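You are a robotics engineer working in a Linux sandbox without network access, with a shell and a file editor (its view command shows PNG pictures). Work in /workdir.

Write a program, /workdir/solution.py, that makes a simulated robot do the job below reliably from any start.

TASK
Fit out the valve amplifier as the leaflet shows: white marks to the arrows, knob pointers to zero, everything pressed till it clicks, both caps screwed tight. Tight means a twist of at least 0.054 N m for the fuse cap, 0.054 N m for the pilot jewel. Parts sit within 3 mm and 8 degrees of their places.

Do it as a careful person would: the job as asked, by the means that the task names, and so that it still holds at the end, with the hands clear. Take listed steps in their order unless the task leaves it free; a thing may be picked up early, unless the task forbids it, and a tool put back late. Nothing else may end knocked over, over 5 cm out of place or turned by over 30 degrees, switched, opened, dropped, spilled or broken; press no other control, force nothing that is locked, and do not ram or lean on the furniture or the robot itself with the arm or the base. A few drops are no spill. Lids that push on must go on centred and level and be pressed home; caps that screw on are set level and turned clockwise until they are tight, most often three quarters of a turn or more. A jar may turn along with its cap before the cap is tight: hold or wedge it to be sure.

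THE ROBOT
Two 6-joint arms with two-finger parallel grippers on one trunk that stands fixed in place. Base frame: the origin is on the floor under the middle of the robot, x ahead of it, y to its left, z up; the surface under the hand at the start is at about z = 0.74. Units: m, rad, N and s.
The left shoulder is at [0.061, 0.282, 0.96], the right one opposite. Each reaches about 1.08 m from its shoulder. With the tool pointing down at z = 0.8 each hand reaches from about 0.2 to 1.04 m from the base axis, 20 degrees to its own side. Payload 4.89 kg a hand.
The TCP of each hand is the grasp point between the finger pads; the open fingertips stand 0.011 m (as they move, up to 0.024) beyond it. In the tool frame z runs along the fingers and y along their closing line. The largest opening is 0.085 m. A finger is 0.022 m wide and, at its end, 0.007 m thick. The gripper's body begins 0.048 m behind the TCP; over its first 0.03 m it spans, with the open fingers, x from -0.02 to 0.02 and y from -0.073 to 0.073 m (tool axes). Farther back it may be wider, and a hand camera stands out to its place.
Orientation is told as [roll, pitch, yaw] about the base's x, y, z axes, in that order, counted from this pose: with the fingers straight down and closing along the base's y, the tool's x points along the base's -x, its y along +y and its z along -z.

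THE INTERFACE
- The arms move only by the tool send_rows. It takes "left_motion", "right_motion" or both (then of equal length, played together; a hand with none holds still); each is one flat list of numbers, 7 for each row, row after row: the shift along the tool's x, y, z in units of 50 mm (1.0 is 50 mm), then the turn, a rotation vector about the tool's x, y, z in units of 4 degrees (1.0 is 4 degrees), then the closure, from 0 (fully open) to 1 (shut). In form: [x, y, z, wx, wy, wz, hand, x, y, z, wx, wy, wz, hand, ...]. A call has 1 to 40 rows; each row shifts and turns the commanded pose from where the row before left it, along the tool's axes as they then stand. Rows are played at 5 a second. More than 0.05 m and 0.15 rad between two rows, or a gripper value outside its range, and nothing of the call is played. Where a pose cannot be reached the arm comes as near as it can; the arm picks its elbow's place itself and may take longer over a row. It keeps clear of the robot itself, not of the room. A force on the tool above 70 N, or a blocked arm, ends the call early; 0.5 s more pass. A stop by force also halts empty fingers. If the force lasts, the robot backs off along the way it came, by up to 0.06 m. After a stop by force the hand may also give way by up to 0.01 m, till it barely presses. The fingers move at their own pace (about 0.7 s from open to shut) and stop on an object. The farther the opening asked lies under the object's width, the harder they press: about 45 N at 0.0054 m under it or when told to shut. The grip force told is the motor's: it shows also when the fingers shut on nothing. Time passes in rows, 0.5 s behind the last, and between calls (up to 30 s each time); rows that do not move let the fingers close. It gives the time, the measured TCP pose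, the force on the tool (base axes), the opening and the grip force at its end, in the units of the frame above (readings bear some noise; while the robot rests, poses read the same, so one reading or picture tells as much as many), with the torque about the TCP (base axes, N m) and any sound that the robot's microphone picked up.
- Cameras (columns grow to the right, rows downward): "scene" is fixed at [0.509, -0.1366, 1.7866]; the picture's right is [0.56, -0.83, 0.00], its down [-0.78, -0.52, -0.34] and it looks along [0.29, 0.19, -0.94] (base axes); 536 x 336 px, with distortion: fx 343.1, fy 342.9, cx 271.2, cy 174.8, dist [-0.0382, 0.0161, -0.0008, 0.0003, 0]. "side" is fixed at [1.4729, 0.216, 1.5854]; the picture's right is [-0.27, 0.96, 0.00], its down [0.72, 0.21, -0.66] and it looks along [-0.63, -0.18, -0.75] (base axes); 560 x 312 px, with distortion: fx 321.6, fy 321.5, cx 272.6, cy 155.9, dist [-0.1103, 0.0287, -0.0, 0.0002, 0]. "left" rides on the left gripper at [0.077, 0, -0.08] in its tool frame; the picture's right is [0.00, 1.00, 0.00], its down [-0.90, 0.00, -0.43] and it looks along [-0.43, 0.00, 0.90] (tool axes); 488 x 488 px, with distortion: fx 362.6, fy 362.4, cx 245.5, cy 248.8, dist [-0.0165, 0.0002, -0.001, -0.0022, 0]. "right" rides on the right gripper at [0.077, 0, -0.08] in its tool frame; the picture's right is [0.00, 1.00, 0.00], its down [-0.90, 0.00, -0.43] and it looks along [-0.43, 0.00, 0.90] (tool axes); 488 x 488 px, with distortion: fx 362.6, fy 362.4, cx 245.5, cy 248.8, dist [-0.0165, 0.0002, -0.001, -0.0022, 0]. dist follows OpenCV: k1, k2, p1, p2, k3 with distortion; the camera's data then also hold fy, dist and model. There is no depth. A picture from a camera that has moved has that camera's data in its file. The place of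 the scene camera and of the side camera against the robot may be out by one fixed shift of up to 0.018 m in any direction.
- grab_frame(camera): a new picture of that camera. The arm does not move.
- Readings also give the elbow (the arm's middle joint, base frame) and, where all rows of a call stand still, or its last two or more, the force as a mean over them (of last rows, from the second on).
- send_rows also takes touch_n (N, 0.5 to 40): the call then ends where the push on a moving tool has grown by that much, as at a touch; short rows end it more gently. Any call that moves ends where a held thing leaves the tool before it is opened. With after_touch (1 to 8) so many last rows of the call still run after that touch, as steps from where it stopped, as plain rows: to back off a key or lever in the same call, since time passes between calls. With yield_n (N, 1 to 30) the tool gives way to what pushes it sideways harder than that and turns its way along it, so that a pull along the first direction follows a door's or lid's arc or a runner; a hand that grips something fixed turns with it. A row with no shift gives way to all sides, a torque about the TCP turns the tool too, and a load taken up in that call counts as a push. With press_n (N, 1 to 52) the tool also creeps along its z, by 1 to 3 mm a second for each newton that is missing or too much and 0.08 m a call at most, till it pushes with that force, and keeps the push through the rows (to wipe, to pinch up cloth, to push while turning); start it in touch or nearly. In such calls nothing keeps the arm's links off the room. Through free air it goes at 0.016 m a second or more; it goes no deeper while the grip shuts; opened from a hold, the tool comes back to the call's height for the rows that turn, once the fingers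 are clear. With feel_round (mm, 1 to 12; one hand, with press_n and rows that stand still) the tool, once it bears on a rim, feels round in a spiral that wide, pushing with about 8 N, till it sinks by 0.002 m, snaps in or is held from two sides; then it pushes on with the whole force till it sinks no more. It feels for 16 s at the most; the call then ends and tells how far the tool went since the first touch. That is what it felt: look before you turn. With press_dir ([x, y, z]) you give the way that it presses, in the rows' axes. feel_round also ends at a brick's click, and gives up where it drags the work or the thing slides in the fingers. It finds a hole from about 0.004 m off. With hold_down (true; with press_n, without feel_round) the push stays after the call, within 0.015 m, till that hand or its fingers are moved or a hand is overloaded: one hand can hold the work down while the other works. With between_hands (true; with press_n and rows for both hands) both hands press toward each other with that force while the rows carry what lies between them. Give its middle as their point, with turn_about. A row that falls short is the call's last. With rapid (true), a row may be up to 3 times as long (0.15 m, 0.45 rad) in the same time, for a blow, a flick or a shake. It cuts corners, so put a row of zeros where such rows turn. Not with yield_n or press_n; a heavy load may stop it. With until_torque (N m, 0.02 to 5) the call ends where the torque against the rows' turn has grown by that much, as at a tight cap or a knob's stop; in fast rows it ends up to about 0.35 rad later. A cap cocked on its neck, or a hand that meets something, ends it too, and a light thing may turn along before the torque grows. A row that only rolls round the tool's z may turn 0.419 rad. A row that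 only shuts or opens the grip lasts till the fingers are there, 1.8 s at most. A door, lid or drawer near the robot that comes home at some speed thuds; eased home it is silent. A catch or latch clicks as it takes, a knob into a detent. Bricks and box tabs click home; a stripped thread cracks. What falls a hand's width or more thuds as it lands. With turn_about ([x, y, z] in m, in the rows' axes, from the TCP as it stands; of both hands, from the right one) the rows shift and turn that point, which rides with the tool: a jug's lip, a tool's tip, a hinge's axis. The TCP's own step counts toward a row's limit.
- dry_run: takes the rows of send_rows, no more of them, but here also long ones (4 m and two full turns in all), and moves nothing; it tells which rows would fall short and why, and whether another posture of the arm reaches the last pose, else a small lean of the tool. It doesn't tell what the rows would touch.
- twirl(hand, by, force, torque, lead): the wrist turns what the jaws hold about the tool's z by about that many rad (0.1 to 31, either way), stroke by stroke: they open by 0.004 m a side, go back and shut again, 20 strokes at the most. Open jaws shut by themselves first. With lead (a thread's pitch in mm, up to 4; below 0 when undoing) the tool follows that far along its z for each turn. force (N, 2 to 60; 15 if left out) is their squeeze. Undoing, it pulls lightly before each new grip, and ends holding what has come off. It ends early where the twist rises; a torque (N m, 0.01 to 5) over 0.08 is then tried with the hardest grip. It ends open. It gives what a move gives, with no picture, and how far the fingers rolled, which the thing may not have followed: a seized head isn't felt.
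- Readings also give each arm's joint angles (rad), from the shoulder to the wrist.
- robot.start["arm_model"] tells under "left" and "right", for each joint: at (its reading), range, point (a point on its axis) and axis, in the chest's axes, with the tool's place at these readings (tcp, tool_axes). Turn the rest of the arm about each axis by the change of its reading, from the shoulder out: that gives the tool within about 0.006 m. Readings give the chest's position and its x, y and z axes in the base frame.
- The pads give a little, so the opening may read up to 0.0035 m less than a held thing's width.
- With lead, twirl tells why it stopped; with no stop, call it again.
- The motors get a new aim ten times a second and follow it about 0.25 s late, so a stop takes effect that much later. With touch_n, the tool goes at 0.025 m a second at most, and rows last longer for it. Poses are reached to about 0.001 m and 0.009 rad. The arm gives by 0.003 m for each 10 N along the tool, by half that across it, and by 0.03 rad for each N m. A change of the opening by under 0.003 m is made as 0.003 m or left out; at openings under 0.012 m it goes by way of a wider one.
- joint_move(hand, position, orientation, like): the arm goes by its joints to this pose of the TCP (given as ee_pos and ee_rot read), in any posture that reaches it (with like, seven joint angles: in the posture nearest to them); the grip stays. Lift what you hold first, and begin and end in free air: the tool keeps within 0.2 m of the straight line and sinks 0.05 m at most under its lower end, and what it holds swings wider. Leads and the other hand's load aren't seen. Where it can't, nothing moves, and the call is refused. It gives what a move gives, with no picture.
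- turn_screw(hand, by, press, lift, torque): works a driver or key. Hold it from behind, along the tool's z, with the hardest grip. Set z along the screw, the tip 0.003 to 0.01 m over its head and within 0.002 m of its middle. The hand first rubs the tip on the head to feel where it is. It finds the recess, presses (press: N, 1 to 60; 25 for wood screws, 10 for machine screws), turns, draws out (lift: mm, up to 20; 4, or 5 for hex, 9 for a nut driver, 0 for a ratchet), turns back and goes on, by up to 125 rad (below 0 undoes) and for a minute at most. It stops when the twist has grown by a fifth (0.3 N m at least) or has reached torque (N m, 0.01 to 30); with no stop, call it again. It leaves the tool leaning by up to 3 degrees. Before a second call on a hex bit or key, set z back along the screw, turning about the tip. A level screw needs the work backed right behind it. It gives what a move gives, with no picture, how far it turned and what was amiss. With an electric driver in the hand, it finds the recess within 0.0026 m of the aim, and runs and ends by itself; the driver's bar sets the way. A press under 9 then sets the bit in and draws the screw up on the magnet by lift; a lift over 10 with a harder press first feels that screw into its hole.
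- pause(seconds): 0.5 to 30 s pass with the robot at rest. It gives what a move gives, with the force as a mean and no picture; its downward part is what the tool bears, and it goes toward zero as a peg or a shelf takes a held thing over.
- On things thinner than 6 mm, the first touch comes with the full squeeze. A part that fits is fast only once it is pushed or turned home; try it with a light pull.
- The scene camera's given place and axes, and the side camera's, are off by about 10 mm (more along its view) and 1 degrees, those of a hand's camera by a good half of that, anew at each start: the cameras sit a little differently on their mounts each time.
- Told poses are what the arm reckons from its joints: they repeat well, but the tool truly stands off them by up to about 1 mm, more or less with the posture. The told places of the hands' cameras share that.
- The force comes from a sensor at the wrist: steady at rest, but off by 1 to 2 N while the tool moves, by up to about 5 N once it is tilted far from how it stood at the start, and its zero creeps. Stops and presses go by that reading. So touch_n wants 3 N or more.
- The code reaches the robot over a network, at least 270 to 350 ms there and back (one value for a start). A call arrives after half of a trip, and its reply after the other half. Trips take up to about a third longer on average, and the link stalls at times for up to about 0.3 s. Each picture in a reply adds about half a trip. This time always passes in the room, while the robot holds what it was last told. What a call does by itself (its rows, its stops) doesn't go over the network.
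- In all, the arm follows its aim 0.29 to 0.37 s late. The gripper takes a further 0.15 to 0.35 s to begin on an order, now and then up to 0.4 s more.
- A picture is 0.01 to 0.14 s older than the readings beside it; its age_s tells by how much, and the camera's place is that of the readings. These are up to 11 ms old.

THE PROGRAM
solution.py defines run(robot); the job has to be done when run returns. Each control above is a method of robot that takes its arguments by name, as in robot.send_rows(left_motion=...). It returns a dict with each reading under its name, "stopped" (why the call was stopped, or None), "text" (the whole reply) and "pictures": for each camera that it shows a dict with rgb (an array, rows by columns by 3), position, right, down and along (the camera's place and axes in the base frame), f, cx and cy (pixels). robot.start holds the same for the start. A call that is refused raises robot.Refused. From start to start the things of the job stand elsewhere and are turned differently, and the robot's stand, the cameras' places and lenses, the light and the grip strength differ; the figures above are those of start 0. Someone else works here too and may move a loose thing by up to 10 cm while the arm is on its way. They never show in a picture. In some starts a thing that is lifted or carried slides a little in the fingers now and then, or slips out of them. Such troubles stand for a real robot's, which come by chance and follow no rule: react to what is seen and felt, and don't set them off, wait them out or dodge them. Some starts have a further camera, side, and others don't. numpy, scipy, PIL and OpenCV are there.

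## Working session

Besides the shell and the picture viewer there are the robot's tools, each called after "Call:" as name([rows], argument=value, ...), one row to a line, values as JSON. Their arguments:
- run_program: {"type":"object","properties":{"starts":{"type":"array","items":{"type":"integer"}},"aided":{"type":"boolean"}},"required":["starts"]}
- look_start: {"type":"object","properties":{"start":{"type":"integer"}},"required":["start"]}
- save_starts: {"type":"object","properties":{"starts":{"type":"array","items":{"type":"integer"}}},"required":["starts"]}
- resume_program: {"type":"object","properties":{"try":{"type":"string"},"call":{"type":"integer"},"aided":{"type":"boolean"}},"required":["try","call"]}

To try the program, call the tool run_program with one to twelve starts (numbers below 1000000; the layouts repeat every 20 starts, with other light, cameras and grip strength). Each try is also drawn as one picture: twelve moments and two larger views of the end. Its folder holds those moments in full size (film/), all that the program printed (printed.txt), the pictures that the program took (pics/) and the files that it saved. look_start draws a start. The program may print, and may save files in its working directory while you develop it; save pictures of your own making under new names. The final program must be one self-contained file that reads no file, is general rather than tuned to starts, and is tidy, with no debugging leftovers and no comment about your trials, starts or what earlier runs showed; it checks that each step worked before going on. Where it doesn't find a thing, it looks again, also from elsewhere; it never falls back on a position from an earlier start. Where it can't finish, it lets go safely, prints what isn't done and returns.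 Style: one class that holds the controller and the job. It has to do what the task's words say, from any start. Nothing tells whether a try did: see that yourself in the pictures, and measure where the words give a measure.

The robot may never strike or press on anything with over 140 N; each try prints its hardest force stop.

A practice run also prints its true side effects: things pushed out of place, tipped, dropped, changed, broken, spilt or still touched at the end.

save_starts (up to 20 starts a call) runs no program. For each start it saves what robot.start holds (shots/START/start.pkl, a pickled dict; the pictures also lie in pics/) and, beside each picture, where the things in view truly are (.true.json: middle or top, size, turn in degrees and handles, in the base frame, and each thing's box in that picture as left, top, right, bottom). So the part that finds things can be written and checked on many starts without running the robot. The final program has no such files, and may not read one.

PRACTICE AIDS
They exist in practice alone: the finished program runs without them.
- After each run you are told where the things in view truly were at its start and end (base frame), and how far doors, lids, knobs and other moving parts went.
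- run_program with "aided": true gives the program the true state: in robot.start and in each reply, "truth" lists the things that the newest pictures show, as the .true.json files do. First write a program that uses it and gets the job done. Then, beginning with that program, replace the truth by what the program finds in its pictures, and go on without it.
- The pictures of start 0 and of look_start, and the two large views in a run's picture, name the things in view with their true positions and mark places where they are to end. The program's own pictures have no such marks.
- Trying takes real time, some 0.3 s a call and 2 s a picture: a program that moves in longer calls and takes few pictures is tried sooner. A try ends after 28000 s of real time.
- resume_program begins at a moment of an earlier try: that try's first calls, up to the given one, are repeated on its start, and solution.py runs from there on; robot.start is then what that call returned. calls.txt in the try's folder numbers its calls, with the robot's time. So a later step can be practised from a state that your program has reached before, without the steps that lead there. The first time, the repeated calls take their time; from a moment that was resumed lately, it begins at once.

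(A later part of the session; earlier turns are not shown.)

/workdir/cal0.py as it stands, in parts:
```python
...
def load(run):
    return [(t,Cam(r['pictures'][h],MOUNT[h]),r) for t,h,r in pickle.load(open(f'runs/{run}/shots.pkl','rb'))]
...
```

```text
survey       t=93.0 p=[ 860.6 -295.1  970.6] r=[-0.3  0.   0.4] F=[0.0, -0.4, 0.5] T=[0.05, -0.01, -0.02] w=0.0853 gf=0.0 []

start 6: the program ran to its end; ended at 89 s after 57 calls; force stops 0; side effects: none; picture: runs/010_start6/film.png
truly, at the start (base frame, m): mains fuse middle [0.758, 0.335, 0.765], turned -90.0 degrees; rectifier valve middle [0.925, 0.405, 0.802], turned -75.0 degrees; power valve middle [0.925, 0.265, 0.802], turned -75.0 degrees; power valve middle [0.925, 0.335, 0.802], turned -89.0 degrees; can capacitor middle [0.84, 0.265, 0.787], turned -101.0 degrees; can capacitor middle [0.84, 0.405, 0.787], turned -112.0 degrees; input transformer middle [0.84, 0.335, 0.78], turned -96.0 degrees; preamp valve middle [0.925, -0.225, 0.791], turned -95.0 degrees; preamp valve middle [0.925, -0.295, 0.791], turned -113.0 degrees; preamp valve middle [0.925, -0.365, 0.791], turned -113.0 degrees; valve shield middle [0.84, -0.225, 0.791], turned -90.0 degrees; valve shield middle [0.84, -0.295, 0.791], turned -90.0 degrees; valve shield middle [0.84, -0.365, 0.791], turned -90.0 degrees; pilot bulb middle [0.758, 0.265, 0.763], turned -90.0 degrees; fuse cap middle [0.69, 0.37, 0.762], turned -90.0 degrees; pilot jewel middle [0.69, 0.3, 0.764], turned -90.0 degrees
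truly, at the end (base frame, m): mains fuse middle [0.758, 0.335, 0.765], turned -90.0 degrees; rectifier valve middle [0.925, 0.405, 0.802], turned -75.0 degrees; power valve middle [0.925, 0.265, 0.802], turned -75.0 degrees; power valve middle [0.925, 0.335, 0.802], turned -89.0 degrees; can capacitor middle [0.84, 0.265, 0.787], turned -101.0 degrees; can capacitor middle [0.84, 0.405, 0.787], turned -112.0 degrees; input transformer middle [0.84, 0.335, 0.78], turned -96.0 degrees; preamp valve middle [0.925, -0.225, 0.791], turned -95.0 degrees; preamp valve middle [0.925, -0.295, 0.791], turned -113.0 degrees; preamp valve middle [0.925, -0.365, 0.791], turned -113.0 degrees; valve shield middle [0.84, -0.225, 0.791], turned -90.0 degrees; valve shield middle [0.84, -0.295, 0.791], turned -90.0 degrees; valve shield middle [0.84, -0.365, 0.791], turned -90.0 degrees; pilot bulb middle [0.758, 0.265, 0.763], turned -90.0 degrees; fuse cap middle [0.69, 0.37, 0.762], turned -90.0 degrees; pilot jewel middle [0.69, 0.3, 0.764], turned -90.0 degrees
gf=0.1 []
calp         t=26.9 p=[740.7  50.3 894.6] r=[ -0.2 -30.1  -0.2] F=[0.7, 0.6, 0.5] T=[-0.06, 0.12, -0.04] w=0.0853 gf=0.0 []
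calr         t=29.6 p=[797.9  -0.3 907.4] r=[24.7 -0.1 -0.1] F=[0.2, 0.9, 1.0] T=[-0.16, 0.03, 0.02] w=0.0853 gf=0.0 []
calr         t=32.5 p=[797.1 100.4 907.9] r=[-24.9  -0.1   0.1] F=[1.2, -0.7, -0.8] T=[0.04, 0.16, -0.07] w=0.0853 gf=0.0 []
survey       t=36.5 p=[720.4 335.5 969.6] r=[0.  0.  0.2] F=[0.9, 0.0, -0.1] T=[-0.01, 0.15, 0.01] w=0.0853 gf=0.1 []
survey       t=38.8 p=[800.4 365.  969.9] r=[ -0.2   0.1 -30.1] F=[0.2, 0.5, 0.2] T=[-0.08, 0.02, 0.02] w=0.0853 gf=0.1 []
survey       t=41.8 p=[800.3 305.3 970.4] r=[ 0.1  0.1 30.1] F=[0.8, 0.8, -0.2] T=[-0.12, 0.13, -0.02] w=0.0853 gf=0.1 []
survey       t=44.2 p=[860.4 335.4 969.8] r=[ 0.1  0.2 -0.1] F=[1.3, 0.3, 0.5] T=[-0.05, 0.16, -0.01] w=0.0853 gf=0.1 []
high         t=49.1 p=[ 764.5  -10.1 1019.8] r=[-0.2  0.1 -0.1] F=[-0.4, 0.0, -0.1] T=[0.02, -0.06, -0.02] w=0.0853 gf=0.1 []
cal0         t=51.1 p=[814.6 -10.  919.8] r=[0.  0.1 0. ] F=[0.2, 0.0, -0.5] T=[0.0, 0.03, -0.01] w=0.0853 gf=0.1 []
cal-100      t=55.2 p=[815.   -9.1 919.8] r=[  -0.2    0.  -100. ] F=[-0.1, -0.2, 0.2] T=[0.04, -0.03, -0.02] w=0.0853 gf=0.0 []
cal0         t=59.2 p=[815.   -9.  919.7] r=[0.  0.  0.1] F=[0.3, -0.2, -0.3] T=[0.04, 0.04, -0.01] w=0.0853 gf=0.1 []
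cal100       t=63.3 p=[815.   -9.  919.6] r=[ 0.1 -0.1 99.9] F=[-0.1, 0.2, -0.2] T=[-0.01, -0.02, 0.0] w=0.0853 gf=0.1 []
calp         t=69.1 p=[740.1  -9.3 894.1] r=[ -0.1 -30.1   0.2] F=[1.0, -0.1, 0.3] T=[0.06, 0.14, -0.03] w=0.0853 gf=0.1 []
calr         t=71.5 p=[796.5 -59.5 907.7] r=[24.9  0.   0.1] F=[-0.3, 0.7, -1.1] T=[-0.01, -0.06, -0.03] w=0.0853 gf=0.0 []
calr         t=74.4 p=[796.4  27.7 907.3] r=[-18.5  -0.2   0. ] F=[0.0, -0.3, 0.5] T=[0.1, 0.01, -0.05] w=0.0853 gf=0.2 ['right hand out of reach, approached as far as the arm can: row 7 (row 7: joint 3 at its end (1 is at the shoulder); short by 0.013 m and 0.105 rad)']
survey       t=79.2 p=[ 720.3 -295.1  970.2] r=[-0.2  0.   0.3] F=[0.2, -0.2, 0.1] T=[0.06, 0.02, -0.03] w=0.0853 gf=0.0 []
survey       t=81.5 p=[ 799.8 -265.1  970.1] r=[ -0.2   0.2 -29.9] F=[-0.1, 0.2, -0.3] T=[-0.03, -0.01, -0.01] w=0.0853 gf=0.1 []
survey       t=84.5 p=[ 800.2 -325.   970.6] r=[ 0.1  0.1 29.9] F=[-0.1, 0.3, 0.4] T=[-0.02, 0.0, -0.02] w=0.0853 gf=0.1 []
survey       t=86.7 p=[ 860.  -294.6  970. ] r=[-0.2  0.1  0.3] F=[-0.7, -0.1, 0.1] T=[0.03, -0.11, -0.04] w=0.0853 gf=0.1 []

start 7: the program ran to its end; ended at 90 s after 57 calls; force stops 0; side effects: none; picture: runs/010_start7/film.png
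truly, at the start (base frame, m): mains fuse middle [0.758, 0.335, 0.765], turned -90.0 degrees; rectifier valve middle [0.925, 0.405, 0.802], turned -75.0 degrees; power valve middle [0.925, 0.265, 0.802], turned -75.0 degrees; power valve middle [0.925, 0.335, 0.802], turned -89.0 degrees; can capacitor middle [0.84, 0.265, 0.787], turned -101.0 degrees; can capacitor middle [0.84, 0.405, 0.787], turned -112.0 degrees; input transformer middle [0.84, 0.335, 0.78], turned -96.0 degrees; preamp valve middle [0.925, -0.225, 0.791], turned -95.0 degrees; preamp valve middle [0.925, -0.295, 0.791], turned -113.0 degrees; preamp valve middle [0.925, -0.365, 0.791], turned -113.0 degrees; valve shield middle [0.84, -0.225, 0.791], turned -90.0 degrees; valve shield middle [0.84, -0.295, 0.791], turned -90.0 degrees; valve shield middle [0.84, -0.365, 0.791], turned -90.0 degrees; pilot bulb middle [0.758, 0.265, 0.763], turned -90.0 degrees; fuse cap middle [0.69, 0.37, 0.762], turned -90.0 degrees; pilot jewel middle [0.69, 0.3, 0.764], turned -90.0 degrees
truly, at the end (base frame, m): mains fuse middle [0.758, 0.335, 0.765], turned -90.0 degrees; rectifier valve middle [0.925, 0.405, 0.802], turned -75.0 degrees; power valve middle [0.925, 0.265, 0.802], turned -75.0 degrees; power valve middle [0.925, 0.335, 0.802], turned -89.0 degrees; can capacitor middle [0.84, 0.265, 0.787], turned -101.0 degrees; can capacitor middle [0.84, 0.405, 0.787], turned -112.0 degrees; input transformer middle [0.84, 0.335, 0.78], turned -96.0 degrees; preamp valve middle [0.925, -0.225, 0.791], turned -95.0 degrees; preamp valve middle [0.925, -0.295, 0.791], turned -113.0 degrees; preamp valve middle [0.925, -0.365, 0.791], turned -113.0 degrees; valve shield middle [0.84, -0.225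, 0.791], turned -90.0 degrees; valve shield middle [0.84, -0.295, 0.791], turned -90.0 degrees; valve shield middle [0.84, -0.365, 0.791], turned -90.0 degrees; pilot bulb middle [0.758, 0.265, 0.763], turned -90.0 degrees; fuse cap middle [0.69, 0.37, 0.762], turned -90.0 degrees; pilot jewel middle [0.69, 0.3, 0.764], turned -90.0 degrees
=0.0853 gf=0.0 []
calp         t=28.2 p=[740.8  50.9 893.3] r=[ -0.1 -29.8   0. ] F=[-0.4, 0.6, 0.1] T=[-0.08, 0.0, -0.05] w=0.0853 gf=0.1 []
calr         t=31.2 p=[797.3   0.5 906.9] r=[25.2 -0.2 -0.1] F=[-0.3, -0.7, 0.0] T=[0.11, -0.05, -0.03] w=0.0853 gf=0.0 []
calr         t=34.0 p=[797.7 100.3 907.2] r=[-24.9   0.1  -0.1] F=[0.2, 0.2, 0.2] T=[-0.03, 0.02, -0.02] w=0.0853 gf=0.0 []
survey       t=38.2 p=[719.6 335.2 970.2] r=[-0.2 -0.2  0.1] F=[0.2, -0.2, 0.3] T=[0.02, 0.05, -0.02] w=0.0853 gf=0.0 []
survey       t=40.5 p=[800.3 365.6 969.6] r=[  0.1  -0.1 -30.1] F=[0.0, 0.0, 0.1] T=[0.01, -0.02, -0.01] w=0.0853 gf=0.0 []
survey       t=43.5 p=[800.4 305.4 970.2] r=[ 0.1 -0.1 30.1] F=[0.0, 0.2, -0.1] T=[-0.03, -0.01, -0.02] w=0.0853 gf=0.0 []
survey       t=45.7 p=[859.9 335.2 970.4] r=[ 0.   0.  -0.1] F=[-0.1, -0.1, -0.1] T=[0.01, -0.01, -0.01] w=0.0853 gf=0.0 []
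high         t=50.5 p=[ 764.6   -9.9 1019.6] r=[-0.2  0.   0. ] F=[0.2, -0.2, 0.5] T=[0.04, 0.0, 0.01] w=0.0853 gf=0.1 []
cal0         t=52.5 p=[814.8 -10.  919.8] r=[0.  0.1 0. ] F=[-0.3, 0.0, 0.7] T=[0.0, -0.03, 0.02] w=0.0853 gf=0.0 []
cal-100      t=56.5 p=[814.8 -10.4 919.7] r=[  -0.1   -0.1 -100.1] F=[-0.1, -0.1, 0.5] T=[0.03, 0.01, 0.0] w=0.0853 gf=0.0 []
cal0         t=60.5 p=[814.8 -10.3 919.8] r=[ 0.  -0.1  0. ] F=[0.0, 0.3, 0.0] T=[-0.04, 0.02, 0.01] w=0.0853 gf=0.0 []
cal100       t=64.5 p=[814.8 -10.4 919.6] r=[  0.2  -0.1 100. ] F=[-0.2, 0.2, 0.2] T=[-0.02, 0.01, -0.02] w=0.0853 gf=0.0 []
calp         t=70.2 p=[740.5 -10.3 893.4] r=[ -0.1 -30.    0.3] F=[-0.5, -1.5, 0.6] T=[0.18, 0.02, 0.1] w=0.0853 gf=0.1 []
calr         t=72.6 p=[796.3 -60.  907.6] r=[24.8 -0.2 -0.1] F=[-1.0, -0.1, -0.1] T=[0.02, -0.11, -0.05] w=0.0853 gf=0.1 []
calr         t=75.7 p=[796.5  26.7 906.9] r=[-18.7  -0.3  -0.2] F=[0.4, -1.0, 1.2] T=[0.17, 0.06, -0.01] w=0.0853 gf=0.1 ['right hand out of reach, approached as far as the arm can: row 7 (row 7: joint 3 at its end (1 is at the shoulder); short by 0.013 m and 0.105 rad)']
survey       t=80.2 p=[ 721.4 -295.4  968.7] r=[0.1 0.1 0.2] F=[0.0, -0.6, -0.2] T=[0.08, 0.0, 0.01] w=0.0853 gf=0.1 []
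survey       t=82.4 p=[ 801.  -264.7  969.7] r=[ -0.2   0.4 -29.8] F=[0.0, 0.0, 0.2] T=[0.01, 0.01, 0.01] w=0.0853 gf=0.0 []
survey       t=85.4 p=[ 800.8 -324.6  969.4] r=[ 0.2  0.3 30.2] F=[0.0, 0.1, 0.1] T=[0.0, 0.02, 0.01] w=0.0853 gf=0.3 []
survey       t=87.6 p=[ 860.6 -294.5  969.3] r=[0.3 0.2 0.3] F=[-0.3, 0.0, -0.2] T=[0.01, -0.05, -0.01] w=0.0853 gf=0.0 []

start 8: the program ran to its end; ended at 90 s after 57 calls; force stops 0; side effects: none; picture: runs/010_start8/film.png
truly, at the start (base frame, m): mains fuse middle [0.758, 0.335, 0.765], turned -90.0 degrees; rectifier valve middle [0.925, 0.405, 0.802], turned -75.0 degrees; power valve middle [0.925, 0.265, 0.802], turned -75.0 degrees; power valve middle [0.925, 0.335, 0.802], turned -89.0 degrees; can capacitor middle [0.84, 0.265, 0.787], turned -101.0 degrees; can capacitor middle [0.84, 0.405, 0.787], turned -112.0 degrees; input transformer middle [0.84, 0.335, 0.78], turned -96.0 degrees; preamp valve middle [0.925, -0.225, 0.791], turned -95.0 degrees; preamp valve middle [0.925, -0.295, 0.791], turned -113.0 degrees; preamp valve middle [0.925, -0.365, 0.791], turned -113.0 degrees; valve shield middle [0.84, -0.225, 0.791], turned -90.0 degrees; valve shield middle [0.84, -0.295, 0.791], turned -90.0 degrees; valve shield middle [0.84, -0.365, 0.791], turned -90.0 degrees; pilot bulb middle [0.758, 0.265, 0.763], turned -90.0 degrees; fuse cap middle [0.69, 0.37, 0.762], turned -90.0 degrees; pilot jewel middle [0.69, 0.3, 0.764], turned -90.0 degrees
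truly, at the end (base frame, m): mains fuse middle [0.758, 0.335, 0.765], turned -90.0 degrees; rectifier valve middle [0.925, 0.405, 0.802], turned -75.0 degrees; power valve middle [0.925, 0.265, 0.802], turned -75.0 degrees; power valve middle [0.925, 0.335, 0.802], turned -89.0 degrees; can capacitor middle [0.84, 0.265, 0.787], turned -101.0 degrees; can capacitor middle [0.84, 0.405, 0.787], turned -112.0 degrees; input transformer middle [0.84, 0.335, 0.78], turned -96.0 degrees; preamp valve middle [0.925, -0.225, 0.791], turned -95.0 degrees; preamp valve middle [0.925, -0.295, 0.791], turned -113.0 degrees; preamp valve middle [0.925, -0.365, 0.791], turned -113.0 degrees; valve shield middle [0.84, -0.225, 0.791], turned -90.0 degrees; valve shield middle [0.84, -0.295, 0.791], turned -90.0 degrees; valve shield middle [0.84, -0.365, 0.791], turned -90.0 degrees; pilot bulb middle [0.758, 0.265, 0.763], turned -90.0 degrees; fuse cap middle [0.69, 0.37, 0.762], turned -90.0 degrees; pilot jewel middle [0.69, 0.3, 0.764], turned -90.0 degrees
0.0] w=0.0853 gf=0.2 []
calp         t=26.6 p=[740.7  50.5 894.2] r=[ -0.1 -30.   -0.1] F=[-0.2, 0.0, -0.5] T=[0.03, -0.09, -0.01] w=0.0853 gf=0.0 []
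calr         t=29.3 p=[797.4  -0.1 907.8] r=[25.  -0.3 -0.1] F=[0.7, 0.9, 0.0] T=[-0.08, 0.11, 0.05] w=0.0853 gf=0.1 []
calr         t=32.2 p=[797.3 100.4 907.2] r=[-24.7  -0.1   0.1] F=[-0.5, -0.6, 0.8] T=[0.12, -0.08, 0.01] w=0.0853 gf=0.0 []
survey       t=36.3 p=[720.6 335.3 969.7] r=[0.1 0.  0.2] F=[0.2, 0.0, 0.1] T=[0.02, 0.04, 0.0] w=0.0853 gf=0.0 []
survey       t=38.7 p=[800.3 365.2 970.1] r=[ -0.1  -0.1 -29.9] F=[-0.3, 0.1, 0.7] T=[-0.04, -0.05, 0.0] w=0.0853 gf=0.1 []
survey       t=41.8 p=[800.7 305.1 970.7] r=[ 0.2  0.  30.1] F=[0.1, 0.1, 0.2] T=[-0.01, 0.02, -0.01] w=0.0853 gf=0.0 []
survey       t=44.1 p=[860.2 335.  970.6] r=[0.1 0.1 0.1] F=[-0.2, -0.2, -0.1] T=[0.03, -0.05, -0.01] w=0.0853 gf=0.0 []
high         t=49.1 p=[ 764.3   -9.7 1020. ] r=[-0.1  0.   0. ] F=[-0.3, -0.4, 0.2] T=[0.06, -0.05, 0.0] w=0.0853 gf=0.1 []
cal0         t=51.2 p=[815.2 -10.4 919.9] r=[0.  0.1 0. ] F=[-0.2, -0.2, 0.1] T=[0.01, -0.05, 0.02] w=0.0853 gf=0.0 []
cal-100      t=55.3 p=[815.1 -10.5 920.2] r=[ -0.1   0.  -99.8] F=[-0.2, -0.1, 0.2] T=[0.0, -0.03, 0.02] w=0.0853 gf=0.1 []
cal0         t=59.4 p=[815.1 -10.5 920.3] r=[ 0.  -0.1  0.1] F=[0.0, 0.0, 0.3] T=[0.01, 0.0, 0.01] w=0.0853 gf=0.1 []
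cal100       t=63.5 p=[815.1 -10.5 920.2] r=[ 0.1 -0.1 99.9] F=[-0.3, 0.0, 0.0] T=[-0.01, -0.05, 0.01] w=0.0853 gf=0.0 []
calp         t=69.3 p=[739.8  -9.7 894.1] r=[  0.2 -30.2  -0.1] F=[0.1, 0.7, 0.1] T=[-0.08, 0.03, -0.01] w=0.0853 gf=0.1 []
calr         t=71.8 p=[797.1 -59.8 907.4] r=[24.6 -0.1  0.1] F=[-0.5, -0.1, -0.4] T=[0.02, -0.07, -0.01] w=0.0853 gf=0.0 []
calr         t=74.7 p=[796.4  26.9 907.2] r=[-18.6  -0.4   0.3] F=[0.2, -0.1, 0.8] T=[0.03, 0.03, -0.02] w=0.0853 gf=0.1 ['right hand out of reach, approached as far as the arm can: row 7 (row 7: joint 3 at its end (1 is at the shoulder); short by 0.013 m and 0.105 rad)']
survey       t=79.5 p=[ 718.9 -294.7  971.3] r=[-0.2  0.1 -0.2] F=[0.3, -0.1, 0.1] T=[0.02, 0.04, 0.0] w=0.0853 gf=0.0 []
survey       t=81.8 p=[ 798.3 -264.9  970.1] r=[ -0.3   0.2 -30.1] F=[-0.3, -0.2, -0.2] T=[0.02, -0.04, 0.02] w=0.0853 gf=0.1 []
survey       t=84.9 p=[ 798.5 -324.5  971.1] r=[ 0.1  0.2 29.9] F=[-0.1, 0.2, -0.1] T=[-0.03, 0.0, 0.0] w=0.0853 gf=0.0 []
survey       t=87.2 p=[ 858.3 -295.   970.3] r=[0.  0.4 0. ] F=[-0.3, -0.2, 0.3] T=[0.02, -0.05, 0.01] w=0.0853 gf=0.0 []

start 9: the program ran to its end; ended at 97 s after 57 calls; force stops 0; side effects: none; picture: runs/010_start9/film.png
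truly, at the start (base frame, m): mains fuse middle [0.758, 0.335, 0.765], turned -90.0 degrees; rectifier valve middle [0.925, 0.405, 0.802], turned -75.0 degrees; power valve middle [0.925, 0.265, 0.802], turned -75.0 degrees; power valve middle [0.925, 0.335, 0.802], turned -89.0 degrees; can capacitor middle [0.84, 0.265, 0.787], turned -101.0 degrees; can capacitor middle [0.84, 0.405, 0.787], turned -112.0 degrees; input transformer middle [0.84, 0.335, 0.78], turned -96.0 degrees; preamp valve middle [0.925, -0.225, 0.791], turned -95.0 degrees; preamp valve middle [0.925, -0.295, 0.791], turned -113.0 degrees; preamp valve middle [0.925, -0.365, 0.791], turned -113.0 degrees; valve shield middle [0.84, -0.225, 0.791], turned -90.0 degrees; valve shield middle [0.84, -0.295, 0.791], turned -90.0 degrees; valve shield middle [0.84, -0.365, 0.791], turned -90.0 degrees; pilot bulb middle [0.758, 0.265, 0.763], turned -90.0 degrees; fuse cap middle [0.69, 0.37, 0.762], turned -90.0 degrees; pilot jewel middle [0.69, 0.3, 0.764], turned -90.0 degrees
truly, at the end (base frame, m): mains fuse middle [0.758, 0.335, 0.765], turned -90.0 degrees; rectifier valve middle [0.925, 0.405, 0.802], turned -75.0 degrees; power valve middle [0.925, 0.265, 0.802], turned -75.0 degrees; power valve middle [0.925, 0.335, 0.802], turned -89.0 degrees; can capacitor middle [0.84, 0.265, 0.787], turned -101.0 degrees; can capacitor middle [0.84, 0.405, 0.787], turned -112.0 degrees; input transformer middle [0.84, 0.335, 0.78], turned -96.0 degrees; preamp valve middle [0.925, -0.225, 0.791], turned -95.0 degrees; preamp valve middle [0.925, -0.295, 0.791], turned -113.0 degrees; preamp valve middle [0.925, -0.365, 0.791], turned -113.0 degrees; valve shield middle [0.84, -0.225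, 0.791], turned -90.0 degrees; valve shield middle [0.84, -0.295, 0.791], turned -90.0 degrees; valve shield middle [0.84, -0.365, 0.791], turned -90.0 degrees; pilot bulb middle [0.758, 0.265, 0.763], turned -90.0 degrees; fuse cap middle [0.69, 0.37, 0.762], turned -90.0 degrees; pilot jewel middle [0.69, 0.3, 0.764], turned -90.0 degrees
0.0851 gf=0.1 []
calp         t=29.9 p=[740.2  50.1 893.6] r=[ -0.2 -29.9  -0.1] F=[0.5, -1.6, -0.9] T=[0.18, 0.01, 0.1] w=0.0851 gf=0.1 []
calr         t=33.1 p=[797.3   0.5 907.7] r=[24.8 -0.1  0. ] F=[1.0, -0.5, -0.3] T=[0.07, 0.12, 0.09] w=0.0851 gf=0.0 []
calr         t=36.2 p=[797.  100.5 907.5] r=[-24.9  -0.1   0. ] F=[-0.6, -0.3, 0.2] T=[0.05, -0.1, 0.03] w=0.0851 gf=0.0 []
survey       t=40.7 p=[720.  334.8 970.3] r=[-0.2  0.   0.2] F=[0.4, -0.3, -0.2] T=[0.05, 0.07, 0.0] w=0.0851 gf=0.0 []
survey       t=43.1 p=[800.4 365.4 970.1] r=[ -0.1   0.  -30.1] F=[0.2, 0.2, -0.7] T=[-0.01, 0.02, 0.01] w=0.0851 gf=0.1 []
survey       t=46.3 p=[800.3 305.4 970.4] r=[ 0.2 -0.1 30.1] F=[0.4, -0.1, -0.4] T=[0.01, 0.04, 0.01] w=0.0851 gf=0.1 []
survey       t=48.8 p=[860.2 335.4 970.1] r=[0.2 0.  0. ] F=[-0.1, -0.3, -0.6] T=[0.03, -0.02, 0.01] w=0.0851 gf=0.1 []
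high         t=54.0 p=[ 764.6   -9.6 1019.6] r=[-0.1  0.   0. ] F=[0.5, 0.3, -0.3] T=[-0.03, 0.07, 0.01] w=0.0851 gf=0.0 []
cal0         t=56.1 p=[815.   -9.3 920.3] r=[ 0.   0.  -0.1] F=[0.2, 0.2, 0.2] T=[-0.03, 0.01, 0.01] w=0.0851 gf=0.1 []
cal-100      t=60.4 p=[814.7  -9.8 920.2] r=[ -0.1  -0.1 -99.9] F=[0.2, -0.3, 0.4] T=[0.04, 0.02, 0.02] w=0.0851 gf=0.0 []
cal0         t=64.6 p=[814.7  -9.7 920.2] r=[ 0.  -0.1  0.2] F=[-0.6, 0.8, 0.3] T=[-0.09, -0.08, 0.01] w=0.0851 gf=0.0 []
cal100       t=68.8 p=[814.7  -9.7 920.1] r=[ 0.1 -0.2 99.9] F=[-0.1, -0.3, 0.5] T=[0.05, -0.02, 0.01] w=0.0851 gf=0.1 []
calp         t=74.9 p=[739.9 -10.  894.2] r=[  0.2 -29.9   0.1] F=[0.2, 0.3, -0.8] T=[0.02, -0.1, -0.02] w=0.0851 gf=0.0 []
calr         t=77.6 p=[797.  -60.4 907.5] r=[24.9  0.   0. ] F=[0.2, -0.6, -0.3] T=[0.09, 0.04, 0.02] w=0.0851 gf=0.2 []
calr         t=80.6 p=[796.   27.5 907.5] r=[-18.6  -0.3   0.1] F=[0.4, 0.7, 0.1] T=[-0.09, 0.06, -0.01] w=0.0851 gf=0.0 ['right hand out of reach, approached as far as the arm can: row 7 (row 7: joint 3 at its end (1 is at the shoulder); short by 0.013 m and 0.105 rad)']
survey       t=85.6 p=[ 720.2 -295.5  970. ] r=[-0.2 -0.3  0.1] F=[0.6, 0.9, -0.2] T=[-0.13, 0.08, -0.01] w=0.0851 gf=0.0 []
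survey       t=88.2 p=[ 800.3 -265.6  969.3] r=[  0.    0.1 -30.1] F=[-0.5, -0.3, 0.3] T=[0.04, -0.06, 0.01] w=0.0851 gf=0.1 []
survey       t=91.3 p=[ 800.3 -324.7  970. ] r=[ 0.2  0.  29.9] F=[0.0, 1.3, -0.4] T=[-0.19, 0.01, 0.01] w=0.0851 gf=0.1 []
survey       t=93.8 p=[ 860.2 -295.3  969.9] r=[ 0.   0.3 -0.2] F=[-0.6, 1.2, 0.2] T=[-0.16, -0.1, 0.01] w=0.0851 gf=0.1 []

start 10: the program ran to its end; ended at 92 s after 57 calls; force stops 0; side effects: none; picture: runs/010_start10/film.png
truly, at the start (base frame, m): rectifier valve middle [0.925, 0.405, 0.802], turned -75.0 degrees; power valve middle [0.925, 0.265, 0.802], turned -75.0 degrees; power valve middle [0.925, 0.335, 0.802], turned -89.0 degrees; can capacitor middle [0.84, 0.265, 0.787], turned -101.0 degrees; can capacitor middle [0.84, 0.405, 0.787], turned -112.0 degrees; input transformer middle [0.84, 0.335, 0.78], turned -96.0 degrees; preamp valve middle [0.925, -0.225, 0.791], turned -95.0 degrees; preamp valve middle [0.925, -0.295, 0.791], turned -113.0 degrees; preamp valve middle [0.925, -0.365, 0.791], turned -113.0 degrees; valve shield middle [0.84, -0.225, 0.791], turned -90.0 degrees; valve shield middle [0.84, -0.295, 0.791], turned -90.0 degrees; valve shield middle [0.84, -0.365, 0.791], turned -90.0 degrees; pilot bulb middle [0.758, 0.265, 0.763], turned -90.0 degrees; fuse cap middle [0.69, 0.37, 0.762], turned -90.0 degrees; pilot jewel middle [0.69, 0.3, 0.764], turned -90.0 degrees; red pointer knob middle [0.76, -0.365, 0.759], turned -65.0 degrees
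truly, at the end (base frame, m): mains fuse middle [0.758, 0.335, 0.765], turned -90.0 degrees; rectifier valve middle [0.925, 0.405, 0.802], turned -75.0 degrees; power valve middle [0.925, 0.265, 0.802], turned -75.0 degrees; power valve middle [0.925, 0.335, 0.802], turned -89.0 degrees; can capacitor middle [0.84, 0.265, 0.787], turned -101.0 degrees; can capacitor middle [0.84, 0.405, 0.787], turned -112.0 degrees; input transformer middle [0.84, 0.335, 0.78], turned -96.0 degrees; preamp valve middle [0.925, -0.225, 0.791], turned -95.0 degrees; preamp valve middle [0.925, -0.295, 0.791], turned -113.0 degrees; preamp valve middle [0.925, -0.365, 0.791], turned -113.0 degrees; valve shield middle [0.84, -0.225, 0.791], turned -90.0 degrees; valve shield middle [0.84, -0.295, 0.791], turned -90.0 degrees; valve shield middle [0.84, -0.365, 0.791], turned -90.0 degrees; pilot bulb middle [0.758, 0.265, 0.763], turned -90.0 degrees; fuse cap middle [0.69, 0.37, 0.762], turned -90.0 degrees; pilot jewel middle [0.69, 0.3, 0.764], turned -90.0 degrees
52 gf=0.0 []
calp         t=27.6 p=[740.6  50.  894.5] r=[ -0.2 -29.9  -0.2] F=[0.1, -0.1, 0.2] T=[0.04, 0.04, 0.01] w=0.0852 gf=0.1 []
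calr         t=30.4 p=[797.4   0.3 907.3] r=[25.1 -0.2  0. ] F=[-0.4, 1.3, 0.3] T=[-0.19, -0.04, -0.02] w=0.0852 gf=0.1 []
calr         t=33.4 p=[797.9 100.2 907.1] r=[-24.6   0.    0.1] F=[-0.3, -0.4, 0.8] T=[0.14, -0.06, 0.03] w=0.0852 gf=0.1 []
survey       t=37.6 p=[720.5 335.3 969.7] r=[-0.1 -0.1  0.1] F=[-0.1, 0.7, 0.5] T=[-0.08, 0.01, 0.01] w=0.0852 gf=0.0 []
survey       t=39.9 p=[800.5 365.  969.4] r=[ -0.1   0.1 -30. ] F=[-0.6, 0.2, 1.2] T=[-0.03, -0.11, -0.01] w=0.0852 gf=0.1 []
survey       t=43.0 p=[800.7 305.2 970.1] r=[ 0.2 -0.1 30. ] F=[-0.2, 0.9, 0.7] T=[-0.13, -0.02, 0.01] w=0.0852 gf=0.0 []
survey       t=45.3 p=[860.6 335.5 970.2] r=[0.1 0.  0. ] F=[-0.4, 0.4, 0.7] T=[-0.05, -0.07, 0.01] w=0.0852 gf=0.0 []
high         t=50.3 p=[ 764.6   -9.6 1019.9] r=[-0.2  0.   0. ] F=[-0.2, 0.2, -0.3] T=[-0.02, -0.05, 0.0] w=0.0852 gf=0.0 []
cal0         t=52.4 p=[814.8  -9.8 920.1] r=[0.  0.1 0. ] F=[-0.1, 0.0, 0.2] T=[0.0, -0.04, 0.01] w=0.0852 gf=0.1 []
cal-100      t=56.5 p=[815.3  -9.8 919.9] r=[ -0.1   0.  -99.9] F=[0.0, -0.2, -0.1] T=[0.03, -0.01, -0.01] w=0.0852 gf=0.0 []
cal0         t=60.6 p=[815.3  -9.7 919.9] r=[ 0.  -0.1  0.2] F=[0.2, 0.1, 0.0] T=[-0.02, 0.02, -0.01] w=0.0852 gf=0.0 []
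cal100       t=64.8 p=[815.3  -9.7 919.8] r=[ 0.1  0.  99.9] F=[0.0, 0.2, -0.4] T=[-0.02, -0.02, -0.01] w=0.0852 gf=0.1 []
calp         t=70.9 p=[740.3  -9.6 893.3] r=[  0.1 -30.1   0. ] F=[1.3, 2.3, 0.6] T=[-0.3, 0.21, -0.19] w=0.0852 gf=0.0 []
calr         t=73.4 p=[797.  -59.5 907.8] r=[24.9  0.  -0.2] F=[-0.8, 0.7, -0.9] T=[-0.05, -0.11, -0.08] w=0.0852 gf=0.0 []
calr         t=76.6 p=[796.8  26.7 907. ] r=[-18.1  -0.2   0.1] F=[0.4, 0.0, 0.2] T=[0.01, 0.05, 0.0] w=0.0852 gf=0.1 ['right hand out of reach, approached as far as the arm can: row 7 (row 7: joint 3 at its end (1 is at the shoulder); short by 0.014 m and 0.122 rad)']
survey       t=81.4 p=[ 719.7 -294.9  971. ] r=[-0.4  0.  -0.3] F=[0.6, 0.5, 0.1] T=[-0.07, 0.07, 0.0] w=0.0852 gf=0.0 []
survey       t=83.7 p=[ 799.3 -264.4  970.1] r=[ -0.3   0.  -30.2] F=[0.2, -0.1, -0.2] T=[0.0, 0.02, 0.0] w=0.0852 gf=0.0 []
survey       t=86.8 p=[ 799.3 -324.8  971.3] r=[-0.1  0.1 29.9] F=[-0.1, 0.3, -0.3] T=[-0.07, 0.0, -0.01] w=0.0852 gf=0.0 []
survey       t=89.1 p=[ 858.9 -294.5  971.2] r=[-0.3  0.3 -0.2] F=[-0.3, 0.0, -0.2] T=[-0.02, -0.07, -0.02] w=0.0852 gf=0.2 []

start 11: the program ran to its end; ended at 91 s after 57 calls; force stops 0; side effects: none; picture: runs/010_start11/film.png
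truly, at the start (base frame, m): mains fuse middle [0.758, 0.335, 0.765], turned -90.0 degrees; rectifier valve middle [0.925, 0.405, 0.802], turned -75.0 degrees; power valve middle [0.925, 0.265, 0.802], turned -75.0 degrees; power valve middle [0.925, 0.335, 0.802], turned -89.0 degrees; can capacitor middle [0.84, 0.265, 0.787], turned -101.0 degrees; can capacitor middle [0.84, 0.405, 0.787], turned -112.0 degrees; input transformer middle [0.84, 0.335, 0.78], turned -96.0 degrees; preamp valve middle [0.925, -0.225, 0.791], turned -95.0 degrees; preamp valve middle [0.925, -0.295, 0.791], turned -113.0 degrees; preamp valve middle [0.925, -0.365, 0.791], turned -113.0 degrees; valve shield middle [0.84, -0.225, 0.791], turned -90.0 degrees; valve shield middle [0.84, -0.295, 0.791], turned -90.0 degrees; valve shield middle [0.84, -0.365, 0.791], turned -90.0 degrees; pilot bulb middle [0.758, 0.265, 0.763], turned -90.0 degrees; fuse cap middle [0.69, 0.37, 0.762], turned -90.0 degrees; pilot jewel middle [0.69, 0.3, 0.764], turned -90.0 degrees
truly, at the end (base frame, m): mains fuse middle [0.758, 0.335, 0.765], turned -90.0 degrees; rectifier valve middle [0.925, 0.405, 0.802], turned -75.0 degrees; power valve middle [0.925, 0.265, 0.802], turned -75.0 degrees; power valve middle [0.925, 0.335, 0.802], turned -89.0 degrees; can capacitor middle [0.84, 0.265, 0.787], turned -101.0 degrees; can capacitor middle [0.84, 0.405, 0.787], turned -112.0 degrees; input transformer middle [0.84, 0.335, 0.78], turned -96.0 degrees; preamp valve middle [0.925, -0.225, 0.791], turned -95.0 degrees; preamp valve middle [0.925, -0.295, 0.791], turned -113.0 degrees; preamp valve middle [0.925, -0.365, 0.791], turned -113.0 degrees; valve shield middle [0.84, -0.225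, 0.791], turned -90.0 degrees; valve shield middle [0.84, -0.295, 0.791], turned -90.0 degrees; valve shield middle [0.84, -0.365, 0.791], turned -90.0 degrees; pilot bulb middle [0.758, 0.265, 0.763], turned -90.0 degrees; fuse cap middle [0.69, 0.37, 0.762], turned -90.0 degrees; pilot jewel middle [0.69, 0.3, 0.764], turned -90.0 degrees
0851 gf=0.0 []
calp         t=28.3 p=[740.7  50.3 894.1] r=[ -0.2 -30.1   0.1] F=[-0.1, -0.1, -0.5] T=[0.03, -0.01, 0.01] w=0.0851 gf=0.0 []
calr         t=30.9 p=[798.   -0.3 907.7] r=[24.7 -0.2 -0.1] F=[-0.3, 0.3, -0.3] T=[0.02, -0.07, -0.01] w=0.0851 gf=0.1 []
calr         t=33.8 p=[798.  100.4 907.2] r=[-24.8  -0.2  -0.1] F=[-0.3, -0.3, 0.7] T=[0.05, 0.0, 0.04] w=0.0851 gf=0.0 []
survey       t=37.8 p=[720.5 335.5 969.8] r=[-0.1 -0.2  0.1] F=[0.4, -0.3, 0.1] T=[0.05, 0.06, 0.01] w=0.0851 gf=0.1 []
survey       t=40.1 p=[800.7 365.3 970.5] r=[ -0.2   0.2 -30. ] F=[-0.1, -0.1, 0.0] T=[0.0, -0.03, 0.02] w=0.0851 gf=0.1 []
survey       t=43.1 p=[800.2 305.2 969.9] r=[ 0.1  0.1 29.8] F=[0.4, 0.2, -0.2] T=[-0.05, 0.07, 0.01] w=0.0851 gf=0.1 []
survey       t=45.4 p=[860.3 335.7 970.2] r=[ 0.   0.2 -0.1] F=[0.0, 0.0, 0.0] T=[-0.02, -0.01, 0.01] w=0.0851 gf=0.0 []
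high         t=50.2 p=[ 765.    -9.6 1020.5] r=[-0.1  0.   0. ] F=[0.9, -0.1, -0.2] T=[0.02, 0.13, -0.01] w=0.0851 gf=0.0 []
cal0         t=52.2 p=[815.   -9.6 920.4] r=[0.1 0.  0. ] F=[0.1, 0.7, 0.1] T=[-0.1, 0.01, 0.0] w=0.0851 gf=0.0 []
cal-100      t=56.3 p=[814.9  -9.7 920.4] r=[ -0.1   0.  -99.9] F=[-0.4, 0.0, 0.2] T=[0.0, -0.06, 0.0] w=0.0851 gf=0.0 []
cal0         t=60.3 p=[814.9  -9.6 920.4] r=[ 0.1 -0.2  0.1] F=[0.1, 0.3, 0.0] T=[-0.05, 0.03, -0.01] w=0.0851 gf=0.0 []
cal100       t=64.4 p=[814.9  -9.7 920.3] r=[  0.1  -0.2 100. ] F=[0.1, 0.1, -0.2] T=[-0.01, 0.02, -0.01] w=0.0851 gf=0.1 []
calp         t=70.2 p=[740.6  -9.9 894.2] r=[  0.2 -30.1  -0.2] F=[-0.2, -0.5, -1.2] T=[0.1, -0.13, -0.02] w=0.0851 gf=0.1 []
calr         t=72.6 p=[796.9 -59.1 907.5] r=[24.8 -0.1  0.1] F=[-1.7, 1.3, -0.4] T=[-0.13, -0.21, -0.14] w=0.0851 gf=0.1 []
calr         t=75.8 p=[796.8  26.9 907.5] r=[-18.2  -0.2   0.2] F=[1.7, 0.8, 1.0] T=[-0.07, 0.24, -0.07] w=0.0851 gf=0.0 ['right hand out of reach, approached as far as the arm can: row 7 (row 7: joint 3 at its end (1 is at the shoulder); short by 0.014 m and 0.122 rad)']
survey       t=80.6 p=[ 719.6 -294.8  970.4] r=[0. 0. 0.] F=[0.9, -0.2, -0.3] T=[0.04, 0.13, -0.01] w=0.0851 gf=0.0 []
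survey       t=82.8 p=[ 799.8 -265.3  969.3] r=[ -0.3   0.  -30. ] F=[-0.3, 0.0, -0.5] T=[0.0, -0.05, 0.0] w=0.0851 gf=0.0 []
survey       t=85.9 p=[ 799.7 -324.8  970.1] r=[ 0.   0.1 30.1] F=[-0.1, 0.5, -0.3] T=[-0.08, 0.0, -0.01] w=0.0851 gf=0.1 []
survey       t=88.1 p=[ 859.3 -295.2  969.1] r=[-0.1  0.4 -0.4] F=[-0.3, 0.6, 0.2] T=[-0.09, -0.04, -0.01] w=0.0851 gf=0.2 []

start 12: the program ran to its end; ended at 95 s after 57 calls; force stops 0; side effects: none; picture: runs/010_start12/film.png
truly, at the start (base frame, m): mains fuse middle [0.758, 0.335, 0.765], turned -90.0 degrees; rectifier valve middle [0.925, 0.405, 0.802], turned -75.0 degrees; power valve middle [0.925, 0.265, 0.802], turned -75.0 degrees; power valve middle [0.925, 0.335, 0.802], turned -89.0 degrees; can capacitor middle [0.84, 0.265, 0.787], turned -101.0 degrees; can capacitor middle [0.84, 0.405, 0.787], turned -112.0 degrees; input transformer middle [0.84, 0.335, 0.78], turned -96.0 degrees; preamp valve middle [0.925, -0.225, 0.791], turned -95.0 degrees; preamp valve middle [0.925, -0.295, 0.791], turned -113.0 degrees; preamp valve middle [0.925, -0.365, 0.791], turned -113.0 degrees; valve shield middle [0.84, -0.225, 0.791], turned -90.0 degrees; valve shield middle [0.84, -0.295, 0.791], turned -90.0 degrees; valve shield middle [0.84, -0.365, 0.791], turned -90.0 degrees; pilot bulb middle [0.758, 0.265, 0.763], turned -90.0 degrees; fuse cap middle [0.69, 0.37, 0.762], turned -90.0 degrees; pilot jewel middle [0.69, 0.3, 0.764], turned -90.0 degrees
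truly, at the end (base frame, m): mains fuse middle [0.758, 0.335, 0.765], turned -90.0 degrees; rectifier valve middle [0.925, 0.405, 0.802], turned -75.0 degrees; power valve middle [0.925, 0.265, 0.802], turned -75.0 degrees; power valve middle [0.925, 0.335, 0.802], turned -89.0 degrees; can capacitor middle [0.84, 0.265, 0.787], turned -101.0 degrees; can capacitor middle [0.84, 0.405, 0.787], turned -112.0 degrees; input transformer middle [0.84, 0.335, 0.78], turned -96.0 degrees; preamp valve middle [0.925, -0.225, 0.791], turned -95.0 degrees; preamp valve middle [0.925, -0.295, 0.791], turned -113.0 degrees; preamp valve middle [0.925, -0.365, 0.791], turned -113.0 degrees; valve shield middle [0.84, -0.225, 0.791], turned -90.0 degrees; valve shield middle [0.84, -0.295, 0.791], turned -90.0 degrees; valve shield middle [0.84, -0.365, 0.791], turned -90.0 degrees; pilot bulb middle [0.758, 0.265, 0.763], turned -90.0 degrees; fuse cap middle [0.69, 0.37, 0.762], turned -90.0 degrees; pilot jewel middle [0.69, 0.3, 0.764], turned -90.0 degrees
=0.0 []
calp         t=27.4 p=[740.9  50.4 893.9] r=[  0.1 -30.1  -0.1] F=[-1.1, 0.6, -0.6] T=[-0.03, -0.19, -0.09] w=0.0852 gf=0.1 []
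calr         t=30.2 p=[798.2   0.  906.8] r=[25.  -0.2  0. ] F=[1.6, 0.7, -1.1] T=[-0.05, 0.18, 0.1] w=0.0852 gf=0.0 []
calr         t=33.1 p=[797.8 101.  907.6] r=[-24.9   0.1   0. ] F=[-1.3, -0.9, 0.9] T=[0.21, -0.13, 0.03] w=0.0852 gf=0.1 []
survey       t=37.2 p=[720.4 335.8 969.4] r=[-0.2  0.   0.2] F=[-0.1, -0.5, -0.2] T=[0.08, -0.01, -0.01] w=0.0852 gf=0.1 []
survey       t=39.5 p=[800.4 365.9 969.8] r=[ -0.1   0.1 -30.1] F=[-0.4, -0.6, -0.4] T=[0.08, -0.06, -0.02] w=0.0852 gf=0.0 []
survey       t=42.6 p=[800.2 305.9 970.1] r=[ 0.2  0.  30.3] F=[-0.3, -0.3, -0.6] T=[0.05, -0.05, 0.0] w=0.0852 gf=0.1 []
survey       t=44.9 p=[860.3 336.  970.2] r=[0.1 0.2 0. ] F=[-0.5, 0.2, -0.1] T=[-0.05, -0.1, -0.01] w=0.0852 gf=0.0 []
high         t=50.7 p=[ 764.8  -11.3 1020.5] r=[0.1 0.  0. ] F=[0.5, 0.2, 0.3] T=[-0.03, 0.03, 0.0] w=0.0852 gf=0.2 []
cal0         t=53.7 p=[815.2 -10.  920.4] r=[0.1 0.  0. ] F=[0.0, 0.8, 0.4] T=[-0.12, -0.03, 0.01] w=0.0852 gf=0.0 []
cal-100      t=57.8 p=[815.2 -10.1 920.4] r=[  -0.1    0.  -100. ] F=[0.6, 0.3, -0.4] T=[-0.06, 0.07, 0.0] w=0.0852 gf=0.1 []
cal0         t=61.9 p=[815.2 -10.  920.4] r=[ 0.1 -0.1  0.1] F=[0.7, 0.1, 0.2] T=[-0.01, 0.07, -0.01] w=0.0852 gf=0.1 []
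cal100       t=66.0 p=[815.2 -10.  920.3] r=[  0.1  -0.2 100. ] F=[-0.3, 0.4, -0.1] T=[-0.05, -0.06, 0.01] w=0.0852 gf=0.0 []
calp         t=72.7 p=[741.3  -9.6 893.5] r=[  0.  -30.1   0.1] F=[0.1, -1.8, 1.7] T=[0.19, 0.11, 0.14] w=0.0852 gf=0.1 []
calr         t=75.2 p=[797.4 -60.  907.5] r=[24.8 -0.2 -0.1] F=[-1.1, -1.6, 1.4] T=[0.1, -0.12, -0.08] w=0.0852 gf=0.0 []
calr         t=78.1 p=[797.5  26.8 906.9] r=[-18.1  -0.1   0. ] F=[0.6, 1.8, -0.6] T=[-0.23, 0.07, -0.01] w=0.0852 gf=0.1 ['right hand out of reach, approached as far as the arm can: row 7 (row 7: joint 3 at its end (1 is at the shoulder); short by 0.014 m and 0.122 rad)']
survey       t=84.5 p=[ 719.5 -295.4  971.3] r=[-0.2 -0.1  0.1] F=[0.1, 0.4, 0.4] T=[-0.06, 0.01, -0.02] w=0.0852 gf=0.1 []
survey       t=86.8 p=[ 799.  -264.4  971.6] r=[ -0.3  -0.1 -30.1] F=[-0.1, 0.0, 0.0] T=[-0.01, -0.05, -0.01] w=0.0852 gf=0.1 []
survey       t=89.9 p=[ 798.9 -325.1  971.5] r=[ 0.   0.1 30.2] F=[0.2, 0.3, 0.1] T=[-0.04, 0.02, -0.01] w=0.0852 gf=0.0 []
survey       t=92.3 p=[ 858.9 -295.   972. ] r=[-0.1  0.   0.1] F=[0.2, 0.5, 0.5] T=[-0.07, 0.0, 0.0] w=0.0852 gf=0.0 []
```

```bash
cd /workdir && cat > mm.py <<'EOF'
import pickle,cv2,numpy as np,sys
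run=sys.argv[1]; starts=sys.argv[2].split(','); idx=[int(i) for i in sys.argv[3].split(',')]; nc=int(sys.argv[4])
ims=[]
for s in starts:
    S=pickle.load(open(f'runs/{run}_start{s}/shots.pkl','rb'))
    for i in idx:
        t,h,r=S[i]; im=np.ascontiguousarray(r['pictures'][h]['rgb'][::-1,::-1]); cv2.putText(im,f's{s} {i} {t}',(5,480),0,0.6,(255,0,255),2); ims.append(im)
while len(ims)%nc: ims.append(ims[0]*0)
cv2.imwrite('v/a.png',np.vstack([np.hstack(ims[i:i+nc]) for i in range(0,len(ims),nc)])[...,::-1])
EOF
python mm.py 010 1,2,4,8 9,11,21,23 4
```

```text
(no output)
```

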